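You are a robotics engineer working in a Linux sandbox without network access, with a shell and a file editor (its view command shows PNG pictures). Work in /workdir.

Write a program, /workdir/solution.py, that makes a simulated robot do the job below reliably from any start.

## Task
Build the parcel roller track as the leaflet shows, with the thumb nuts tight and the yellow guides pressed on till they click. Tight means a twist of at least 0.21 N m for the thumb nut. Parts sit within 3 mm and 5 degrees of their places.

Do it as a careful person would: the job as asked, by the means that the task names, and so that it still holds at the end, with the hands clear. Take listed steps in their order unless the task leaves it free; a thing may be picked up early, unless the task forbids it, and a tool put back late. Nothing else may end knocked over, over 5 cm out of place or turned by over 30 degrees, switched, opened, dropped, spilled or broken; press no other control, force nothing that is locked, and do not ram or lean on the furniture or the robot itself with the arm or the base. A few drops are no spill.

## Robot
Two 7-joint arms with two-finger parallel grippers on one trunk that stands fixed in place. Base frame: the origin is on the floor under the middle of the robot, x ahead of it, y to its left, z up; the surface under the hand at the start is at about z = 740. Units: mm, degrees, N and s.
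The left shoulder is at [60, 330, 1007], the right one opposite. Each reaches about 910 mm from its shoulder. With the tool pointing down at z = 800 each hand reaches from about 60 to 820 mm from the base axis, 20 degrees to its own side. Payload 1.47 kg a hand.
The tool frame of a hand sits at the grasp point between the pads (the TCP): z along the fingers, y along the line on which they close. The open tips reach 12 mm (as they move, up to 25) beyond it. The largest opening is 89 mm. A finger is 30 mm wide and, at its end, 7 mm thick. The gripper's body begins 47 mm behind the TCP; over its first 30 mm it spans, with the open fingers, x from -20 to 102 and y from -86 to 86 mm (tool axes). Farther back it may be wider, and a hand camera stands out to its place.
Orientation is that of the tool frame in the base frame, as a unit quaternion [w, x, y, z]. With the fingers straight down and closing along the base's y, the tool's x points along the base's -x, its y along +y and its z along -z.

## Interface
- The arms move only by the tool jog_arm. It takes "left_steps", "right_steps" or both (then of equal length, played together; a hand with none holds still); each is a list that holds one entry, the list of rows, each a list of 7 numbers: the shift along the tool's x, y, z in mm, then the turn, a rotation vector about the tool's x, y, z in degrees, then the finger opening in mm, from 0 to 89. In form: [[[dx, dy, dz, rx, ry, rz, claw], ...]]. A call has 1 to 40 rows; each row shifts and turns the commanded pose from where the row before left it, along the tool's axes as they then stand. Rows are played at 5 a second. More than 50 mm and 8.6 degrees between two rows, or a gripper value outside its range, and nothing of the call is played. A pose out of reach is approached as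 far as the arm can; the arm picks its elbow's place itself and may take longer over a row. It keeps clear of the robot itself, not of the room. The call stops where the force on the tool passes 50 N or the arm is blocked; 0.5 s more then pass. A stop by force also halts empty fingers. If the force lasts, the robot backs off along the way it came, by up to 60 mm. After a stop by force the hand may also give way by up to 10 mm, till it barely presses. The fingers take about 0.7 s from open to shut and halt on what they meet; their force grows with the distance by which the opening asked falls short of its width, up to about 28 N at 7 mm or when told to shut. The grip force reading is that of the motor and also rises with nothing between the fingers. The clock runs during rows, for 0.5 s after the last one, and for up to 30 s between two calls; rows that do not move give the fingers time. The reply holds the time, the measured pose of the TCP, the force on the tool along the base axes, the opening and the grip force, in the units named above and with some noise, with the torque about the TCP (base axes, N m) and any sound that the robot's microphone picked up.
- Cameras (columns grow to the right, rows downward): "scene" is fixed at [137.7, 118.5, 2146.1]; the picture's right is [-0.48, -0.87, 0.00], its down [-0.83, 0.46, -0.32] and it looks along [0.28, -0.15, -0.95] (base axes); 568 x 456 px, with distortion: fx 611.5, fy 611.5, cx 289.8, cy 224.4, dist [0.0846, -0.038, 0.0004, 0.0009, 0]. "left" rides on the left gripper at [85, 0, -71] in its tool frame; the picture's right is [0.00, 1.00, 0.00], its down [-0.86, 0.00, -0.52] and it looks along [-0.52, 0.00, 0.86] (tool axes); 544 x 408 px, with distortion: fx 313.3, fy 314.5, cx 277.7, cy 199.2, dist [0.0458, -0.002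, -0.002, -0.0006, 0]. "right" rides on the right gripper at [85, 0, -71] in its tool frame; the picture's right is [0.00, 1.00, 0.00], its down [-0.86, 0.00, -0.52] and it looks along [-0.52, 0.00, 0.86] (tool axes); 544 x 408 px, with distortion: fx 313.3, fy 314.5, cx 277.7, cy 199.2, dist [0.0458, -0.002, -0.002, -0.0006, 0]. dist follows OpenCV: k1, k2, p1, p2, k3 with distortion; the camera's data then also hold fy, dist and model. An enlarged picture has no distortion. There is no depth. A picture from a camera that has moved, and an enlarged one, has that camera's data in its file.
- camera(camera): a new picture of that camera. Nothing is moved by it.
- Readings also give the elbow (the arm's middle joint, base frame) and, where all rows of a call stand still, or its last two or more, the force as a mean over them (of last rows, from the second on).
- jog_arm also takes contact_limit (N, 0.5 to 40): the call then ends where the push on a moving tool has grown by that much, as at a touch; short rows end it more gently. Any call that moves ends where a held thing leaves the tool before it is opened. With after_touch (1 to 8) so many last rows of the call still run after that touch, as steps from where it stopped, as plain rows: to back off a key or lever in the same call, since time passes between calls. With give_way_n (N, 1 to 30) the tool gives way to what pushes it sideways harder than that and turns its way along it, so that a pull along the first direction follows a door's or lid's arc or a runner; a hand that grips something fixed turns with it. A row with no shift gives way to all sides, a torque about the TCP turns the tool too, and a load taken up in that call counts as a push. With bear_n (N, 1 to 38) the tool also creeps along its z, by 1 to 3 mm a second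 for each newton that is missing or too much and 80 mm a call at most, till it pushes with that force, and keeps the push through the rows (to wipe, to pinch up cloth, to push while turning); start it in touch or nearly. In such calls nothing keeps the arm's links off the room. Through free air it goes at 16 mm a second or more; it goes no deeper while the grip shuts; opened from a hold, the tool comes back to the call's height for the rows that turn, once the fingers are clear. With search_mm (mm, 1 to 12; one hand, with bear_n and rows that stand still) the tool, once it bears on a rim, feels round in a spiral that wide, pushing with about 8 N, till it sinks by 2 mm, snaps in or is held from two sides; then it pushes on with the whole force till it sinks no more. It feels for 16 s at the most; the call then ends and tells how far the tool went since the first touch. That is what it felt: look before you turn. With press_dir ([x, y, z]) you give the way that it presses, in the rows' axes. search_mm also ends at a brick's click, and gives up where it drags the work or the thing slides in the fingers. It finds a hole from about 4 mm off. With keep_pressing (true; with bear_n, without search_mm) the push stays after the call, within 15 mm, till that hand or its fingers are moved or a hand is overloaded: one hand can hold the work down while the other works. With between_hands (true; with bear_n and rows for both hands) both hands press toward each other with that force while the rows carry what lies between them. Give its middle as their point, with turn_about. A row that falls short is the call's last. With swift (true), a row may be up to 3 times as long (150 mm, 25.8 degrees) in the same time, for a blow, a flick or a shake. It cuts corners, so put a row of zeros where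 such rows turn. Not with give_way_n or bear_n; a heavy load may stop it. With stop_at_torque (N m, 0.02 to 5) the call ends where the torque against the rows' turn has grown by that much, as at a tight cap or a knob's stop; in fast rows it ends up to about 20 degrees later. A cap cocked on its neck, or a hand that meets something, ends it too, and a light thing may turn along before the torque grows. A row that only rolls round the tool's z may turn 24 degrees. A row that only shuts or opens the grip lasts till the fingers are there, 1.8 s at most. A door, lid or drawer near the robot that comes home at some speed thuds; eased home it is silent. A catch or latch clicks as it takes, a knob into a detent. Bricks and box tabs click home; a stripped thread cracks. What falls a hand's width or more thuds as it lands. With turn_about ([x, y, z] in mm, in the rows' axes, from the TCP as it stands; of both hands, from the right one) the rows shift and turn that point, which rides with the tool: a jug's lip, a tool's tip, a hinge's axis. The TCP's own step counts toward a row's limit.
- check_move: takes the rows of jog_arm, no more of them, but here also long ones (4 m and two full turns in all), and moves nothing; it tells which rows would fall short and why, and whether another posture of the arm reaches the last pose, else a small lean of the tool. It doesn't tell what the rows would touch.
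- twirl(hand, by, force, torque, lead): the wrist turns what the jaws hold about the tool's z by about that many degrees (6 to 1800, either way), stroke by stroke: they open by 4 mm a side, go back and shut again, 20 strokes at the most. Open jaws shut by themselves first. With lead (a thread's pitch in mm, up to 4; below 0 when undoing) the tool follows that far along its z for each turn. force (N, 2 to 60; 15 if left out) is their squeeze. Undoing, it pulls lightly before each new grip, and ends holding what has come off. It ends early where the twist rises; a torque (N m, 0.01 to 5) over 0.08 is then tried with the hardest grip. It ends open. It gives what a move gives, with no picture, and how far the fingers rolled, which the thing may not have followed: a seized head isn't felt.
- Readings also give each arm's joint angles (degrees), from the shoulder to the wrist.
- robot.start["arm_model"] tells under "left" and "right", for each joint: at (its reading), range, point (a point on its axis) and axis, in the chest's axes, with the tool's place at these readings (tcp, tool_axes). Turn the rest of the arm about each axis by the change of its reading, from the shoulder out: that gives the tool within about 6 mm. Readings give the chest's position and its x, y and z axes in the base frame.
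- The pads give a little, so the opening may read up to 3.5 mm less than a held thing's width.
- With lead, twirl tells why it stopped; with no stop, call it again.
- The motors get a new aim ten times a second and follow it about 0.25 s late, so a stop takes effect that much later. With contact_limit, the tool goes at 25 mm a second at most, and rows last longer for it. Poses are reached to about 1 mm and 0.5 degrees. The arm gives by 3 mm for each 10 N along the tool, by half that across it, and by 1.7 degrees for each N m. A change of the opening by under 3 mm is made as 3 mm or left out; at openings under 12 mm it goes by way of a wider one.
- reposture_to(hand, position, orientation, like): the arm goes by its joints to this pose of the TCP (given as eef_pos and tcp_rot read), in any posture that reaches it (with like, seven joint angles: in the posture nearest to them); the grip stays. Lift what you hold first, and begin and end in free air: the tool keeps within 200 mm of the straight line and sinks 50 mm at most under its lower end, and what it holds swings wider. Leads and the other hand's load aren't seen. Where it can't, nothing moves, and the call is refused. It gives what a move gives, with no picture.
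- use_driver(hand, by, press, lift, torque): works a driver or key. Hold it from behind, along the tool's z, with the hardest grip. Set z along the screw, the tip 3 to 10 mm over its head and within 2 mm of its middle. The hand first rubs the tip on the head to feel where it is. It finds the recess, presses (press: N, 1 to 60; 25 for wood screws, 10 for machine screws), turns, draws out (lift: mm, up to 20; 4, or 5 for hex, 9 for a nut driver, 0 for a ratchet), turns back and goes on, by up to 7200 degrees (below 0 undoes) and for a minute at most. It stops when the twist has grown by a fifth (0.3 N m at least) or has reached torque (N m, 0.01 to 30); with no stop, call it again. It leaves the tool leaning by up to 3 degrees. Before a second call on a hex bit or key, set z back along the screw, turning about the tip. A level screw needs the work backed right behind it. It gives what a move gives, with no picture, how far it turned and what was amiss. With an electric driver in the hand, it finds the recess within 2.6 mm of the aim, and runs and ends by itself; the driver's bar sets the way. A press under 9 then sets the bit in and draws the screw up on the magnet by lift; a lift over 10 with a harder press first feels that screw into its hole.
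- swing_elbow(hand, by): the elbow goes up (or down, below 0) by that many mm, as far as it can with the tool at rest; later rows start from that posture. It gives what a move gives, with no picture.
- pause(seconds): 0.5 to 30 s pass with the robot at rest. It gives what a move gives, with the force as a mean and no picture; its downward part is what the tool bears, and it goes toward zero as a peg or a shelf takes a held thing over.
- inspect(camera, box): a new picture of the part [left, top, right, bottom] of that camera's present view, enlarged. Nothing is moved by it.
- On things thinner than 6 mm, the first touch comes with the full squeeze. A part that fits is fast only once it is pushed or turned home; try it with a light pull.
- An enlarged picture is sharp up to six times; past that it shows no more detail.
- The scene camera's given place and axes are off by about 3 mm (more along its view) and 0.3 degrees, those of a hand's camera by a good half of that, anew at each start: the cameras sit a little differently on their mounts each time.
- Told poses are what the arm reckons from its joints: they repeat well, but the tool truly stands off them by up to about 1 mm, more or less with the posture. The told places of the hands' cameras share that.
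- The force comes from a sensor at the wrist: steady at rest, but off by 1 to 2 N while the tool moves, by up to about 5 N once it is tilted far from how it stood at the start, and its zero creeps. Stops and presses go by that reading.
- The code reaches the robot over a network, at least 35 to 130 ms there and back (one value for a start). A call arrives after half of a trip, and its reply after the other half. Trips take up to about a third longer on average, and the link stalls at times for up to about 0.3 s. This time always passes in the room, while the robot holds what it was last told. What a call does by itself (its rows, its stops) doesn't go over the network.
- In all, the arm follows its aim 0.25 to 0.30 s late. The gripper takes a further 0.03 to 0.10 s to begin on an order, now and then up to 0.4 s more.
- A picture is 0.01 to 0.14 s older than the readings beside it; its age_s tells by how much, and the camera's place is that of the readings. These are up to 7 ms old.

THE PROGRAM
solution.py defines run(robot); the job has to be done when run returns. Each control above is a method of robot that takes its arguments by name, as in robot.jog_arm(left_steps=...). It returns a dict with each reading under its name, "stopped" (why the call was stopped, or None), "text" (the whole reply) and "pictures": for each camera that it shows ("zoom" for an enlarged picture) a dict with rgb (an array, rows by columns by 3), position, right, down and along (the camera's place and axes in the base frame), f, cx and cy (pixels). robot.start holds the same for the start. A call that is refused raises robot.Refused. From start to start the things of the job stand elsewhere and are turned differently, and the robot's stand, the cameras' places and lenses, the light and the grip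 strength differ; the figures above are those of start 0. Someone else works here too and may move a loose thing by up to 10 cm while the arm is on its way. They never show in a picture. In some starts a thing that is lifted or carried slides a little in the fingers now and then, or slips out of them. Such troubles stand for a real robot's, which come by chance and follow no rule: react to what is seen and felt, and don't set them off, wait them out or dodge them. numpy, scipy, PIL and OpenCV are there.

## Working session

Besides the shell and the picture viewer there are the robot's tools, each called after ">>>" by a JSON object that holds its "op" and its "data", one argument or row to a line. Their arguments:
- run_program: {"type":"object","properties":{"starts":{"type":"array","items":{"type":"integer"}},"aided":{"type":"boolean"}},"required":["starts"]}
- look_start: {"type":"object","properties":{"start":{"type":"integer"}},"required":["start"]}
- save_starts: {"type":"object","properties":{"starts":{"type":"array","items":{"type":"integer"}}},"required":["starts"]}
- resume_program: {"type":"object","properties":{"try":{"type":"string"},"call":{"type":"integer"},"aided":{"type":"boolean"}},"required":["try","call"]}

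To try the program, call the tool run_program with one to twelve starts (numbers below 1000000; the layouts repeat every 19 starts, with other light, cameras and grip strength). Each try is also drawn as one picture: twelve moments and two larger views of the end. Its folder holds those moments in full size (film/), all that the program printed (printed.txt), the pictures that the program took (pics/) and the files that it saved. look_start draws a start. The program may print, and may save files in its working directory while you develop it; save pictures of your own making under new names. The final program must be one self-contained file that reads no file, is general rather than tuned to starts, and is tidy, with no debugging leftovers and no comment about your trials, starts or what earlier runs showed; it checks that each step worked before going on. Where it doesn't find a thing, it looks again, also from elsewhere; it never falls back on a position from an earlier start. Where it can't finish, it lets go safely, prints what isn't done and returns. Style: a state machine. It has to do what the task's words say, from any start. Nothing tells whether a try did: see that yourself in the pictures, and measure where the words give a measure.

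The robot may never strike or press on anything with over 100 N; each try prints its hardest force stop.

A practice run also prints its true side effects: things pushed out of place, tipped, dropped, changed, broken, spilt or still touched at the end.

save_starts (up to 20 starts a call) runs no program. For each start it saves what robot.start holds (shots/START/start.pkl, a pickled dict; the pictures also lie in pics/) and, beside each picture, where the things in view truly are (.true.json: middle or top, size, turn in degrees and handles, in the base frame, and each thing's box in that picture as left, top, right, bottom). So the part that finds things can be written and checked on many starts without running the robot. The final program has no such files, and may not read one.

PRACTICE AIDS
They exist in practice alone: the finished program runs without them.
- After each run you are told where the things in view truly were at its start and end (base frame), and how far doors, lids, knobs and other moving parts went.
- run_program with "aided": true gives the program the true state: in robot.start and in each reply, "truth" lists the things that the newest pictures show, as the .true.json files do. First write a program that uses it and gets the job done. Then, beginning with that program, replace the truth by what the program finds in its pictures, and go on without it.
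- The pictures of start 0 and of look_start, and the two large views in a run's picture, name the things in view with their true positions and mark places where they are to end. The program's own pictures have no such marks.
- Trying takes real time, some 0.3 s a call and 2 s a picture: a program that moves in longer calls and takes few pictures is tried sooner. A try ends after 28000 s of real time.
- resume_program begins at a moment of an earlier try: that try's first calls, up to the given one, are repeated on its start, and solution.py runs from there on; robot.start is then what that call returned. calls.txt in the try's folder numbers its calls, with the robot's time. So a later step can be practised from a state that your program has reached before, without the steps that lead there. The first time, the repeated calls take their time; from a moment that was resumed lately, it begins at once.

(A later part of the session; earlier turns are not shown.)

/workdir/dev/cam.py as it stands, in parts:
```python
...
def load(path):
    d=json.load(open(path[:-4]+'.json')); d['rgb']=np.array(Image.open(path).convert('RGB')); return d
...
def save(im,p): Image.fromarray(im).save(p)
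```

```bash
cd /workdir; ls; ls dev runs; cat dev/lib1.py; cat dev/cam.py; cat dev/mm.py
```

```text
dev
mont.py
pics
runs
shots
solution.py
start0
tr.py
view
dev:
a1.py
a2.py
a3.py
a4.py
cam.py
e1.py
e2.py
e3.py
e4.py
e5.py
f1.py
lib0.py
lib1.py
m1.py
mm.py

runs:
002_start0
003_start0
004_start11
004_start4
005_start0
006_start0
007_start1
008_start0
009_start0
010_start7
011_start7
012_start7
013_start1
013_start11
013_start16
013_start18
013_start4
013_start6
import numpy as np, math
from scipy.spatial.transform import Rotation as Rot
np.set_printoptions(suppress=True,precision=2,linewidth=200)
def quatR(q): return Rot.from_quat([q[1],q[2],q[3],q[0]]).as_matrix()
def Rq(R): q=Rot.from_matrix(R).as_quat(); return [float(q[3]),*map(float,q[:3])]
def Rz(a): return Rot.from_euler('z',a,degrees=True).as_matrix()
def Ry(a): return Rot.from_euler('y',a,degrees=True).as_matrix()
def Rx(a): return Rot.from_euler('x',a,degrees=True).as_matrix()
DOWN=np.diag([1.,-1,-1])
def down(yaw=0,lean=0): return Rz(yaw)@DOWN@Ry(lean)   # yaw = heading of the camera side
V=lambda *a: np.array(a,float)
class Arm:
    def __init__(s,robot,h):
        s.r=robot; s.h=h; s.last=robot.start; s.sync(); s.claw=s.last[h+'_width']; s.rows=[]
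    def meas(s): return np.array(s.last[s.h+'_eef_pos'],float),quatR(s.last[s.h+'_tcp_rot'])
    def sync(s): s.p,s.R=s.meas()
    def to(s,p=None,R=None,claw=None,step=45,turn=8,hold=0,dz=0):
        p=(s.p if p is None else np.array(p,float))+[0,0,dz]; R=s.R if R is None else R
        if claw is not None: s.claw=float(claw)
        rv=Rot.from_matrix(s.R.T@R).as_rotvec(degrees=True)
        n=max(1,math.ceil(np.linalg.norm(p-s.p)/step),math.ceil(np.linalg.norm(rv)/turn))
        d=(p-s.p)/n
        for i in range(n):
            s.rows.append([*map(float,s.R.T@d),*map(float,rv/n),s.claw]); s.R=s.R@Rot.from_rotvec(rv/n,degrees=True).as_matrix()
        s.p=p; s.rows+=[[0,0,0,0,0,0,s.claw]]*hold
        return s
    def show(s,tag=''):
        q,Q=s.meas(); L=s.last; h=s.h
        extra=[l for l in L['text'].split('\n') if not l.startswith(('left','right','chest','clock'))]
        print(tag,h[0],q,'e',q-s.p,Rot.from_matrix(Q@s.R.T).as_rotvec(degrees=True),'F',L[h+'_contact_force'],'T',L[h+'_wrist_torque'],'w',L[h+'_width'],L[h+'_finger_force'],'t',L['clock'],[e.split('; the commanded')[0].replace('the force on the tool changed by as much as was asked','touch') for e in extra])
    def go(s,tag='',**kw):
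        rows,s.rows=s.rows,[]
        for i in range(0,len(rows),40):
            s.last=s.r.jog_arm(**{s.h+'_steps':[rows[i:i+40]]},**kw)
            if s.last['stopped']: break
        s.show(tag)
        if s.last['stopped'] and 'left the tool' in s.last['stopped']: raise SystemExit('dropped')
        if s.last['stopped'] or 'bear_n' in kw:
            q,Q=s.meas()
            if 'search_mm' in kw or 'stop_at_torque' in kw: s.sync()
            else: s.p=V(s.p[0],s.p[1],q[2])
        return s.last
    def post(s,p,R,like):
        s.last=s.r.reposture_to(hand=s.h,position=list(map(float,p)),orientation=Rq(R),like=like); s.p=V(*p); s.R=R; s.show('post'); print(s.last[s.h+'_joint angles'])
    def pic(s): return s.r.camera(camera=s.h)
CAMP=np.array([85,0,-71.]); CAMR=np.array([[0,1,0],[-0.8557,0,-0.5175],[-0.5175,0,0.8557]])
def zoom(a,P,half):
    p,R=a.meas(); d=CAMR@(R.T@(np.array(P)-p)-CAMP)
    u=277.7+313.3*d[0]/d[2]; v=199.2+314.5*d[1]/d[2]; w=313.3*half/d[2]
    box=[max(0,u-w),max(0,v-w*.75),min(544,u+w),min(408,v+w*.75)]
    if box[2]-box[0]<10 or box[3]-box[1]<10: print('outside',P); return
    return a.r.inspect(camera=a.h,box=[int(x) for x in box])
def truth(r,name): print([(t['centre'],t['yaw'],t['tilt'],t['foot_top_z']) for t in r['truth'] if name in t['name']])
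import json, numpy as np, cv2
from PIL import Image
def load(path):
    d=json.load(open(path[:-4]+'.json')); d['rgb']=np.array(Image.open(path).convert('RGB')); return d
def project(c,P):
    P=np.asarray(P,float); d=P-np.asarray(c['position'])
    z=d@np.asarray(c['along']); x=d@np.asarray(c['right'])/z; y=d@np.asarray(c['down'])/z
    if c.get('dist') is not None:
        k1,k2,p1,p2,k3=c['dist']; r2=x*x+y*y; k=1+r2*(k1+r2*(k2+r2*k3))
        x,y=x*k+2*p1*x*y+p2*(r2+2*x*x), y*k+p1*(r2+2*y*y)+2*p2*x*y
    return np.stack([c['cx']+c['f']*x,c['cy']+c.get('fy',c['f'])*y],-1)
def ray(c,uv):
    uv=np.asarray(uv,float)
    x0=(uv[...,0]-c['cx'])/c['f']; y0=(uv[...,1]-c['cy'])/c.get('fy',c['f']); x,y=x0,y0
    if c.get('dist') is not None:
        k1,k2,p1,p2,k3=c['dist']
        for _ in range(8):
            r2=x*x+y*y; k=1+r2*(k1+r2*(k2+r2*k3))
            x,y=(x0-2*p1*x*y-p2*(r2+2*x*x))/k,(y0-p1*(r2+2*y*y)-2*p2*x*y)/k
    return x[...,None]*np.asarray(c['right'])+y[...,None]*np.asarray(c['down'])+np.asarray(c['along'])
def onplane(c,uv,z,axis=2):
    r=ray(c,uv); p=np.asarray(c['position']); t=(z-p[axis])/r[...,axis]
    return p+t[...,None]*r
def rect(c,o,u,v,w,h,s,grid=10):
    """picture of plane o+a*u+b*v, a in -w/2..w/2 (right), b in -h/2..h/2 (down); s px/mm"""
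    a=(np.arange(int(w*s))+.5)/s-w/2; b=(np.arange(int(h*s))+.5)/s-h/2
    P=np.asarray(o,float)+a[None,:,None]*np.asarray(u,float)+b[:,None,None]*np.asarray(v,float)
    uv=project(c,P).astype(np.float32)
    im=cv2.remap(c['rgb'],uv[...,0],uv[...,1],cv2.INTER_CUBIC)
    if grid:
        ov=im.copy()
        for g in np.arange(-(w//2//grid)*grid,w/2,grid):
            x=int((g+w/2)*s); cv2.line(ov,(x,0),(x,im.shape[0]),(255,0,255) if g==0 else (0,255,0),1); cv2.putText(im,str(int(g)),(x+1,10),0,.35,(255,255,0))
        for g in np.arange(-(h//2//grid)*grid,h/2,grid):
            y=int((g+h/2)*s); cv2.line(ov,(0,y),(im.shape[1],y),(255,0,255) if g==0 else (0,255,0),1); cv2.putText(im,str(int(g)),(0,y-1),0,.35,(255,255,0))
        im=cv2.addWeighted(im,.75,ov,.25,0)
    return im
def tri(cs,uvs):
    A=np.zeros((3,3));b=np.zeros(3)
    for c,uv in zip(cs,uvs):
        r=ray(c,np.array(uv,float)); r/=np.linalg.norm(r); M=np.eye(3)-np.outer(r,r); A+=M; b+=M@np.asarray(c['position'])
    return np.linalg.solve(A,b)
def save(im,p): Image.fromarray(im).save(p)
import sys,glob
from PIL import Image, ImageDraw
# usage: mm.py out cols scale files...
out=sys.argv[1]; cols=int(sys.argv[2]); sc=float(sys.argv[3]); fs=sys.argv[4:]
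ims=[]
for f in fs:
    im=Image.open(f).convert('RGB')
    if sc!=1: im=im.resize((int(im.width*sc),int(im.height*sc)),Image.LANCZOS)
    ImageDraw.Draw(im).text((3,3),f.split('/')[-1][:-4],fill=(255,255,0)); ims.append(im)
W=max(i.width for i in ims);H=max(i.height for i in ims)
M=Image.new('RGB',(W*cols,H*((len(ims)+cols-1)//cols)))
for i,im in enumerate(ims): M.paste(im,((i%cols)*W,(i//cols)*H))
M.save(out)
```

```bash
cd /workdir; cat dev/a3.py; echo -----; cat dev/a4.py; ls shots/0 shots/0/pics; cat shots/0/pics/*scene*.true.json | head -80
```

```text
import time
def run(robot):
    t0=time.time()
    L=Arm(robot,'left'); A=Arm(robot,'right'); A.p=V(569,-272,808); A.R=down(90); A.claw=0
    A.to(claw=40).to(dz=80).to([500,-400,900],down(0)).go()
    for (rx,ry,ny) in ((497,120,-6),(497,178,-44),(673,120,-82)):
        R=down(0,15)
        L.to([rx,ry,860],R,claw=44).to([rx-4,ry,810]).go()
        L.to([rx-4,ry,778],step=5).go('down',contact_limit=5)
        L.to(claw=0,hold=2).go('grip')
        L.to(dz=20,step=5).to(dz=30,step=20,hold=2).go('lift'); L.pic()
        L.to([631,ny,830],R,step=30).to([631,ny,816],step=10,hold=2).go('over'); L.pic(); print(L.last['left_joint angles'])
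        L.to([631,ny,785],step=2).go('place',contact_limit=4); L.pic()
        L.to(claw=30,hold=1).to(dz=60).go('off'); print([(t['centre'],t['yaw'],t['tilt']) for t in L.pic()['truth'] if 'roller' in t['name'] and t['centre'][1]<50], time.time()-t0)
    L.to([450,400,950],down(0)).go()
    for (gy,sx) in ((-475,701),(-527,569)):
        A.to([585,gy,850],down(0),claw=36).to([585,gy,800]).go()
        A.to([585,gy,779],step=5).go('down',contact_limit=5)
        A.to(claw=0,hold=2).go('grip')
        A.to(dz=20,step=5).to(dz=60,step=20,hold=2).go('lift'); truth(A.pic(),'guide')
        A.to([sx,-120,860],down(90),step=30,turn=6).to([sx,-120,828],step=15,hold=2).go('over'); truth(A.pic(),'guide')
        A.to([sx,-120,800],step=1).go('place',contact_limit=3); truth(A.pic(),'guide')
        for f in (6,12,18,24,30):
            A.to(hold=5).go(f'bear{f}',bear_n=f); truth(robot.pause(seconds=0.5),'guide')
        A.to(claw=30,hold=2).to(dz=70).go('off'); truth(A.pic(),'guide'); print(time.time()-t0)
    A.to([470,-260,880],down(0),claw=40).to([470,-260,840]).go()
    A.to([470,-260,812],step=5).go('down',contact_limit=5)
    A.to(claw=0,hold=2).go('grip')
    A.to(dz=20,step=5).to(dz=50,step=20,hold=2).go('lift'); truth(A.pic(),'stop')
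    A.to([636,-272.5,882],step=30).to([636,-272.5,846],step=15,hold=2).go('over'); truth(A.pic(),'stop')
    A.to([636,-272.5,810],step=2).go('place',contact_limit=4); truth(A.pic(),'stop')
    for f in (6,12,18):
        A.to(hold=5).go(f'bear{f}',bear_n=f)
    truth(A.pic(),'stop')
    A.to(claw=30,hold=2).to(dz=70).go('off'); truth(A.pic(),'stop'); print(time.time()-t0)
    A.to([450,-450,950]).go()
    robot.inspect(camera='scene',box=[190,100,410,240])
-----
import time,pickle
def run(robot):
    t0=time.time(); print('T0',t0%10000)
    L=Arm(robot,'left'); A=Arm(robot,'right')
    L.post([260,520,1000],down(30),[-30,-10,0,130,0,60,0])
    A.post([260,-520,1000],down(-30),[-30,-10,0,130,0,60,0])
    print(time.time()-t0)
    r=robot.camera(camera='scene'); c=r['pictures']['scene']
    out=[r]
    for x in (0,189,378):
        for y in (0,152,304):
            out.append(robot.inspect(camera='scene',box=[x,y,x+190,y+152]))
    print(time.time()-t0)
    for i in range(5): A.to(dz=100).to(dz=-100); A.go()
    print(time.time()-t0,A.last['clock'])
    pickle.dump(out,open('scene.pkl','wb'))
shots/0:
pics
start.pkl

shots/0/pics:
000_left.json
000_left.png
000_left.true.json
000_right.json
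000_right.png
000_right.true.json
000_scene.json
000_scene.png
000_scene.true.json
{"time_s": 0.0, "things": [{"name": "notched rail", "centre": [585.0, -355.0, 766.0], "size": [332.0, 26.0, 34.0], "yaw": 0.0, "tilt": 0, "foot_top_z": [749.0, 783.0], "box": [330, 109, 409, 222]}, {"name": "notched rail", "centre": [585.0, -415.0, 766.0], "size": [332.0, 26.0, 34.0], "yaw": 0.0, "tilt": 0, "foot_top_z": [749.0, 783.0], "box": [350, 99, 430, 211]}, {"name": "steel roller", "centre": [673.0, 120.0, 761.0], "size": [25.0, 25.0, 142.0], "yaw": -90.0, "tilt": 90, "foot_top_z": [747.0, 776.0], "box": [164, 197, 175, 213]}, {"name": "steel roller", "centre": [497.0, 120.0, 761.0], "size": [25.0, 25.0, 142.0], "yaw": -90.0, "tilt": 90, "foot_top_z": [747.0, 776.0], "box": [215, 298, 228, 312]}, {"name": "steel roller", "centre": [673.0, 178.0, 761.0], "size": [25.0, 25.0, 142.0], "yaw": -90.0, "tilt": 90, "foot_top_z": [747.0, 776.0], "box": [142, 207, 170, 247]}, {"name": "steel roller", "centre": [497.0, 178.0, 761.0], "size": [25.0, 25.0, 142.0], "yaw": -90.0, "tilt": 90, "foot_top_z": [747.0, 776.0], "box": [185, 300, 206, 324]}, {"name": "steel roller", "centre": [673.0, 236.0, 761.0], "size": [25.0, 25.0, 142.0], "yaw": -90.0, "tilt": 90, "foot_top_z": [747.0, 776.0], "box": [119, 219, 142, 256]}, {"name": "steel roller", "centre": [497.0, 236.0, 761.0], "size": [25.0, 25.0, 142.0], "yaw": -90.0, "tilt": 90, "foot_top_z": [747.0, 776.0], "box": [155, 299, 183, 338]}, {"name": "steel roller", "centre": [673.0, 294.0, 761.0], "size": [25.0, 25.0, 142.0], "yaw": -90.0, "tilt": 90, "foot_top_z": [747.0, 776.0], "box": [96, 230, 126, 283]}, {"name": "end stop", "centre": [470.0, -260.0, 780.0], "size": [12.0, 50.0, 62.0], "yaw": -90.0, "tilt": 0, "foot_top_z": [749.0, 811.0], "box":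 [352, 202, 370, 229]}, {"name": "side guide", "centre": [585.0, -475.0, 759.0], "size": [256.0, 14.0, 21.0], "yaw": 0.0, "tilt": 0, "foot_top_z": [749.0, 770.0], "box": [380, 98, 439, 185]}, {"name": "side guide", "centre": [532.0, -561.0, 759.0], "size": [256.0, 14.0, 21.0], "yaw": -154.0, "tilt": 0, "foot_top_z": [749.0, 770.0], "box": [405, 113, 419, 126]}, {"name": "thumb nut", "centre": [513.0, -78.0, 767.0], "size": [31.0, 31.0, 37.0], "yaw": 110.0, "tilt": 0, "foot_top_z": [749.0, 786.0], "box": [278, 230, 291, 244]}, {"name": "thumb nut", "centre": [407.0, -180.0, 767.0], "size": [31.0, 31.0, 37.0], "yaw": 92.0, "tilt": 0, "foot_top_z": [749.0, 786.0], "box": [338, 248, 352, 262]}, {"name": "thumb nut", "centre": [411.0, 3.0, 767.0], "size": [31.0, 31.0, 37.0], "yaw": -49.0, "tilt": 0, "foot_top_z": [749.0, 786.0], "box": [268, 284, 282, 299]}, {"name": "thumb nut", "centre": [494.0, -211.0, 767.0], "size": [31.0, 31.0, 37.0], "yaw": -84.0, "tilt": 0, "foot_top_z": [749.0, 786.0], "box": [331, 211, 344, 225]}]}
```

```bash
cd /workdir; ls runs/006_start0/pics | head -80; ls runs/010_start7/pics | head -80; python -c "
import pickle
d=pickle.load(open('runs/013_start1/scene.pkl','rb'))
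print(d[0].keys()); print({k:(v if k!='rgb' else v.shape) for k,v in d[0]['pictures']['scene'].items()}); print({k:(v if k!='rgb' else v.shape) for k,v in d[1]['pictures']['zoom'].items()})
s=pickle.load(open('shots/0/start.pkl','rb')); print(s.keys()); print(s['text']); print(s['arm_model'])
"
```

```text
000_left.json
000_left.png
000_right.json
000_right.png
000_scene.json
000_scene.png
003_right.json
003_right.png
005_zoom.json
005_zoom.png
006_zoom.json
006_zoom.png
007_zoom.json
007_zoom.png
008_zoom.json
008_zoom.png
010_right.json
010_right.png
011_zoom.json
011_zoom.png
012_zoom.json
012_zoom.png
013_zoom.json
013_zoom.png
016_right.json
016_right.png
017_zoom.json
017_zoom.png
018_zoom.json
018_zoom.png
019_zoom.json
019_zoom.png
021_right.json
021_right.png
022_zoom.json
022_zoom.png
023_zoom.json
023_zoom.png
024_zoom.json
024_zoom.png
026_right.json
026_right.png
027_zoom.json
027_zoom.png
029_zoom.json
029_zoom.png
031_right.json
031_right.png
032_zoom.json
032_zoom.png
035_right.json
035_right.png
036_zoom.json
036_zoom.png
038_right.json
038_right.png
039_zoom.json
039_zoom.png
042_right.json
042_right.png
043_zoom.json
043_zoom.png
047_left.json
047_left.png
048_zoom.json
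048_zoom.png
049_zoom.json
049_zoom.png
050_zoom.json
050_zoom.png
052_left.json
052_left.png
053_zoom.json
053_zoom.png
000_left.json
000_left.png
000_right.json
000_right.png
000_scene.json
000_scene.png
009_right.json
009_right.png
012_right.json
012_right.png
014_right.json
014_right.png
017_right.json
017_right.png
023_right.json
023_right.png
026_right.json
026_right.png
028_right.json
028_right.png
031_right.json
031_right.png
033_right.json
033_right.png
037_right.json
037_right.png
039_right.json
039_right.png
042_right.json
042_right.png
044_right.json
044_right.png
047_right.json
047_right.png
048_scene.json
048_scene.png
dict_keys(['stopped', 'text', 'taken', 'truth', 'pictures'])
{'position': array([ 449.1,  103.1, 1896.1]), 'right': array([-0.1813, -0.9834,  0.    ]), 'down': array([-0.9697,  0.1788, -0.1665]), 'along': array([ 0.1638, -0.0302, -0.986 ]), 'f': 545.3, 'cx': 289.8, 'cy': 224.4, 'fy': 545.3, 'dist': array([ 0.0846, -0.038 ,  0.0004,  0.0009,  0.    ]), 'model': 'radial', 'age_s': 0.094, 'rgb': (456, 568, 3)}
{'position': array([ 449.1,  103.1, 1896.1]), 'right': array([-0.1813, -0.9834,  0.    ]), 'down': array([-0.9697,  0.1788, -0.1665]), 'along': array([ 0.1638, -0.0302, -0.986 ]), 'f': 1645.2, 'cx': 861.2, 'cy': 667.3, 'age_s': 0.094, 'rgb': (453, 568, 3)}
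dict_keys(['stopped', 'text', 'clock', 'left_eef_pos', 'left_tcp_rot', 'left_contact_force', 'left_wrist_torque', 'left_width', 'left_finger_force', 'left_joint angles', 'left_elbow', 'right_eef_pos', 'right_tcp_rot', 'right_contact_force', 'right_wrist_torque', 'right_width', 'right_finger_force', 'right_joint angles', 'right_elbow', 'chest position', 'chest axes', 'pictures', 'arm_model'])
clock: 0.0
left_eef_pos: [452.5, 97.2, 1052.6]
left_tcp_rot: [0.0, -0.001, 1.0, 0.0]
left_contact_force: [0.0, 0.0, 0.0]
left_wrist_torque: [0.0, 0.0, 0.0]
left_width: 88.8
left_finger_force: 0.1
left_joint angles: [27.7, -4.5, 2.9, 107.9, 0.2, 76.6, -149.5]
left_elbow: [85.0, 313.9, 1302.9]
right_eef_pos: [428.4, -327.8, 1010.3]
right_tcp_rot: [0.0, 0.0, 1.0, 0.0]
right_contact_force: [0.0, 0.0, 0.0]
right_wrist_torque: [0.0, 0.0, 0.0]
right_width: 88.8
right_finger_force: 0.1
right_joint angles: [66.9, -39.3, -52.2, 128.8, -30.6, 79.5, -151.8]
right_elbow: [35.1, -494.0, 1253.9]
chest position: [-0.0, 0.0, 1007.1]
chest axes: [[1.0, 0.0004, 0.0], [-0.0004, 1.0, 0.0], [0.0, 0.0, 1.0]]
{'left': {'at': [27.69, -4.5, 2.86, 107.88, 0.24, 76.62, -149.47], 'range': [[-175.0, 175.0], [-116.0, 118.0], [-175.0, 175.0], [-3.0, 181.0], [-175.0, 175.0], [-95.0, 178.0], [-175.0, 175.0]], 'point': [[60.0, 330.0, 0.0], [60.0, 330.0, 0.0], [39.7, 340.7, 292.1], [84.7, 314.1, 296.2], [387.1, 135.6, 292.3], [387.1, 135.6, 292.3], [452.6, 97.1, 195.3]], 'axis': [[0.0, 0.0, -1.0], [0.4647, 0.8855, 0.0], [0.0695, -0.0365, -0.9969], [0.5082, 0.8612, 0.0039], [-0.8383, 0.4936, 0.2315], [0.5074, 0.8617, -0.0001], [0.0, 0.0001, 1.0]], 'slides': [False, False, False, False, False, False, False], 'tcp': [452.6, 97.1, 45.5], 'tool_axes': [[-1.0, -0.0007, 0.0], [-0.0007, 1.0, -0.0001], [0.0, -0.0001, -1.0]]}, 'right':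 {'at': [66.94, -39.3, -52.2, 128.85, -30.55, 79.46, -151.77], 'range': [[-175.0, 175.0], [-116.0, 118.0], [-175.0, 175.0], [-3.0, 181.0], [-175.0, 175.0], [-95.0, 178.0], [-175.0, 175.0]], 'point': [[60.0, -330.0, 0.0], [60.0, -330.0, 0.0], [-12.7, -500.8, 226.7], [35.2, -494.1, 247.1], [361.4, -364.1, 250.0], [361.4, -364.1, 250.0], [428.3, -328.1, 153.0]], 'axis': [[0.0, 0.0, 1.0], [-0.9201, 0.3917, 0.0], [-0.2481, -0.5828, 0.7738], [-0.3244, 0.8027, 0.5005], [0.8665, 0.4644, -0.183], [-0.4722, 0.8815, 0.0009], [-0.0005, 0.0007, -1.0]], 'slides': [False, False, False, False, False, False, False], 'tcp': [428.3, -328.0, 3.2], 'tool_axes': [[-1.0, 0.001, 0.0005], [0.001, 1.0, 0.0007], [-0.0005, 0.0007, -1.0]]}}
```

View /workdir/start0/pics/000_scene.png

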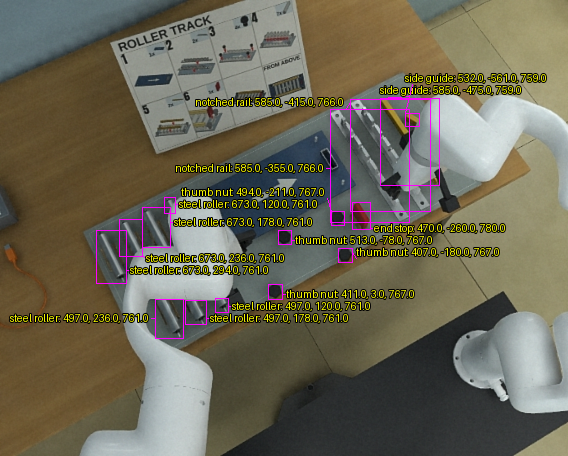

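```bash
cd /workdir; python - <<'E'
import pickle,numpy as np,sys
sys.path.insert(0,'dev')
from PIL import Image
ims=[]
for s in (1,4,6,11,16,18):
    d=pickle.load(open(f'runs/013_start{s}/scene.pkl','rb'))
    ims.append(d[0]['pictures']['scene']['rgb']); print(s,d[0]['pictures']['scene']['position'],d[0]['pictures']['scene']['f'], d[0].get('taken'))
Image.fromarray(np.vstack([np.hstack(ims[:3]),np.hstack(ims[3:])])).save('view/a.png')
E
python dev/mm.py view/b.png 4 0.8 runs/006_start0/pics/003_right.png runs/006_start0/pics/00[5-8]_zoom.png runs/006_start0/pics/010_right.png runs/006_start0/pics/01[1-3]_zoom.png runs/006_start0/pics/016_right.png runs/006_start0/pics/021_right.png runs/006_start0/pics/026_right.png
```

```text
1 [ 449.1  103.1 1896.1] 545.3 
4 [ 373.1  103.4 1855.9] 461.1 
6 [ 302.4 -524.5 2139.4] 541.9 
11 [ 392.7  -11.8 1923.6] 518.8 
16 [ 150.3 -270.8 2223.2] 611.5 
18 [ 220.2  197.  1973.7] 606.2 
```

View /workdir/view/a.png

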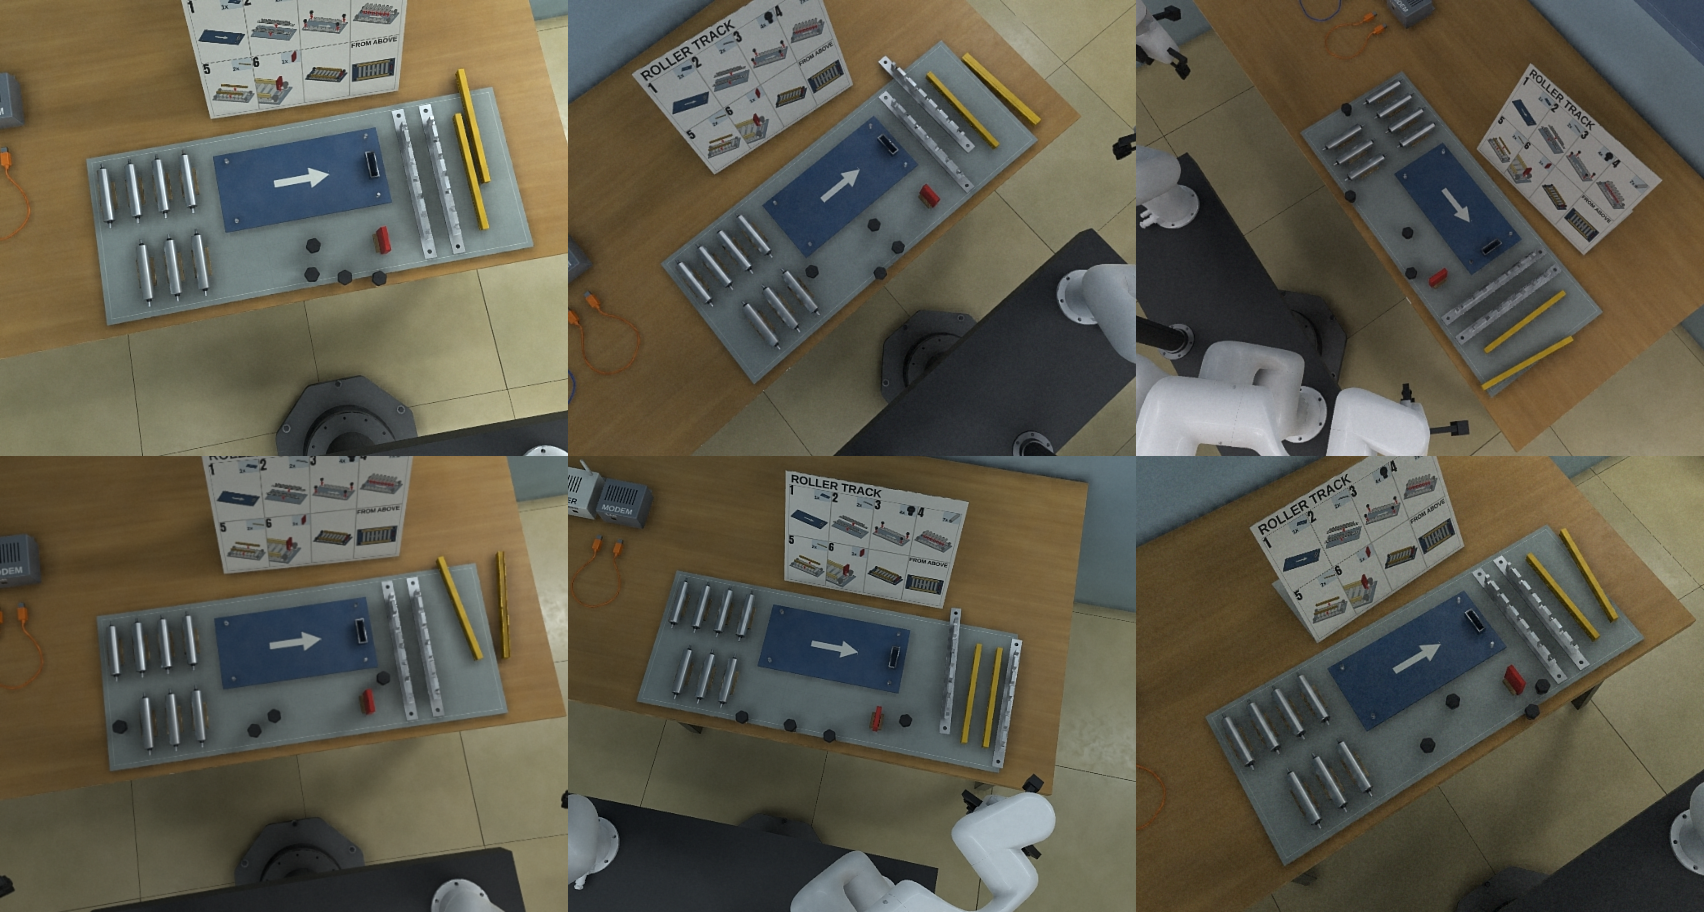

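View /workdir/view/b.png

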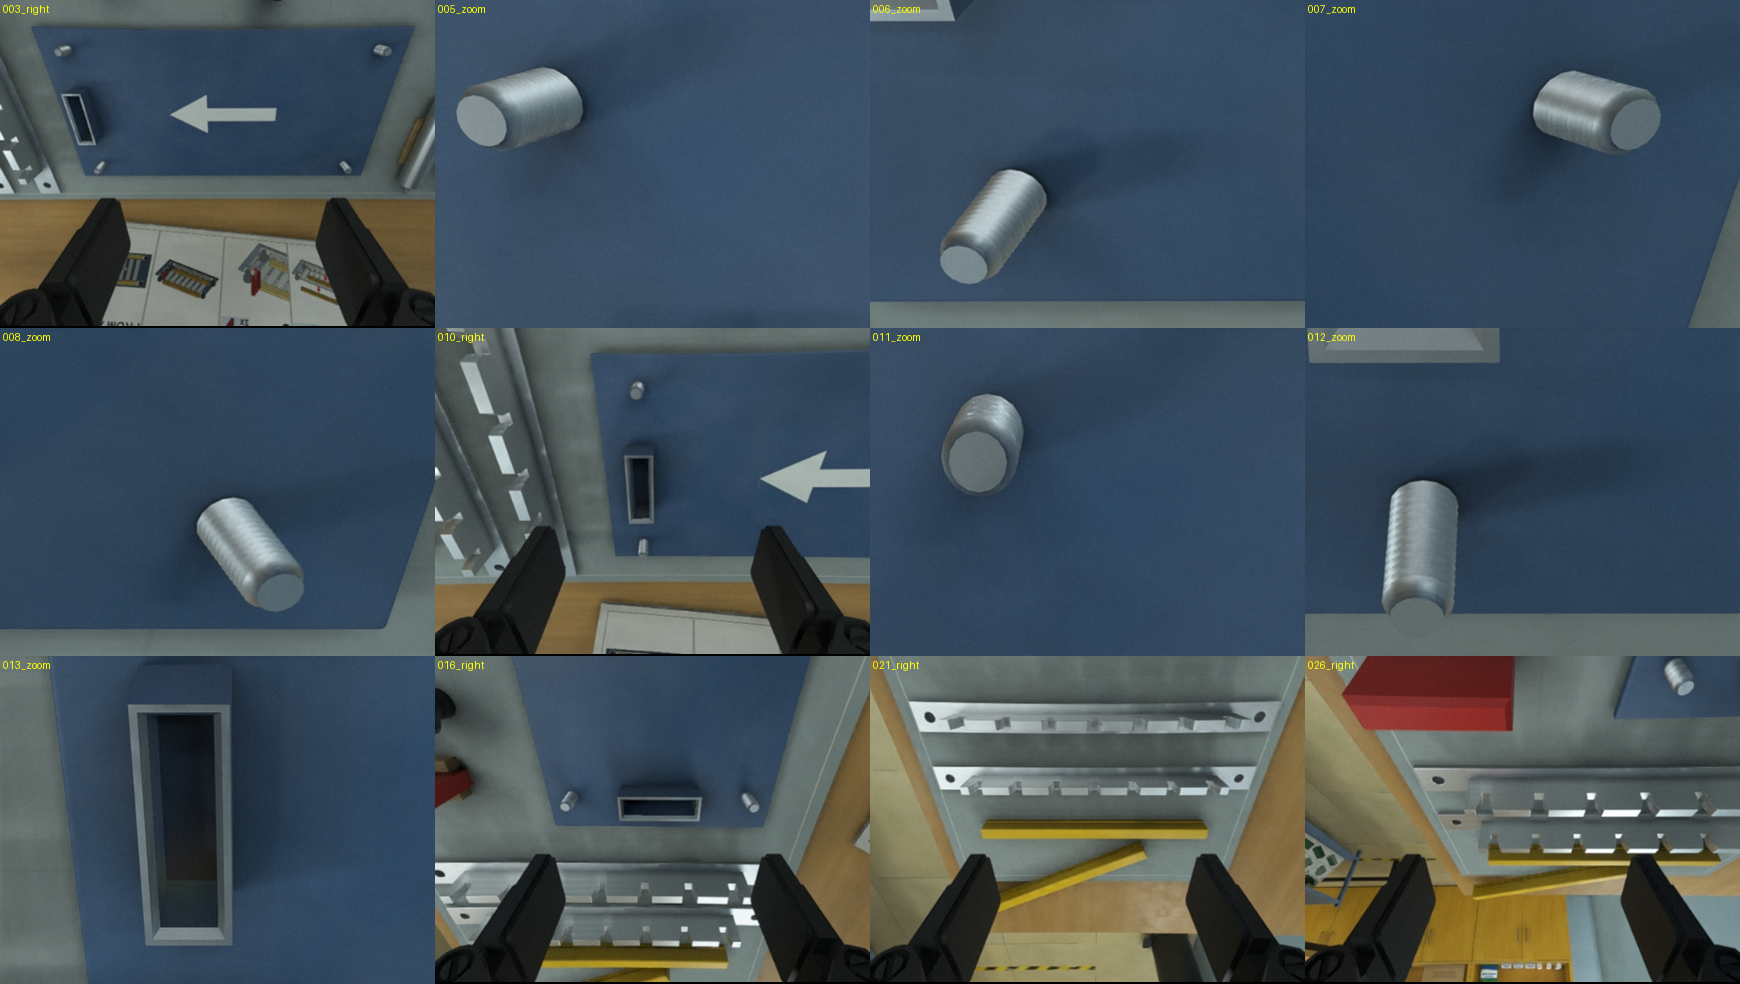

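```bash
cd /workdir; python dev/mm.py view/a.png 4 0.8 runs/010_start7/pics/0{09,12,14,17,23,28,31,33,37,39,42,44}_right.png; ls runs/012_start7/pics/*.png | tr '\n' ' '; python dev/mm.py view/b.png 4 0.8 $(ls runs/012_start7/pics/*.png | sed -n '4,7p;12,23p')
```

```text
runs/012_start7/pics/050_scene.png runs/012_start7/pics/058_left.png runs/012_start7/pics/060_left.png runs/012_start7/pics/063_left.png runs/012_start7/pics/065_left.png runs/012_start7/pics/071_left.png runs/012_start7/pics/074_left.png runs/012_start7/pics/076_left.png runs/012_start7/pics/078_left.png runs/012_start7/pics/085_left.png runs/012_start7/pics/087_left.png runs/012_start7/pics/089_left.png runs/012_start7/pics/092_left.png runs/012_start7/pics/099_right.png runs/012_start7/pics/102_right.png runs/012_start7/pics/104_right.png runs/012_start7/pics/118_right.png runs/012_start7/pics/124_right.png runs/012_start7/pics/127_right.png runs/012_start7/pics/129_right.png runs/012_start7/pics/143_right.png runs/012_start7/pics/149_right.png runs/012_start7/pics/151_right.png runs/012_start7/pics/153_right.png runs/012_start7/pics/158_right.png runs/012_start7/pics/160_right.png runs/012_start7/pics/162_zoom.png 
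```

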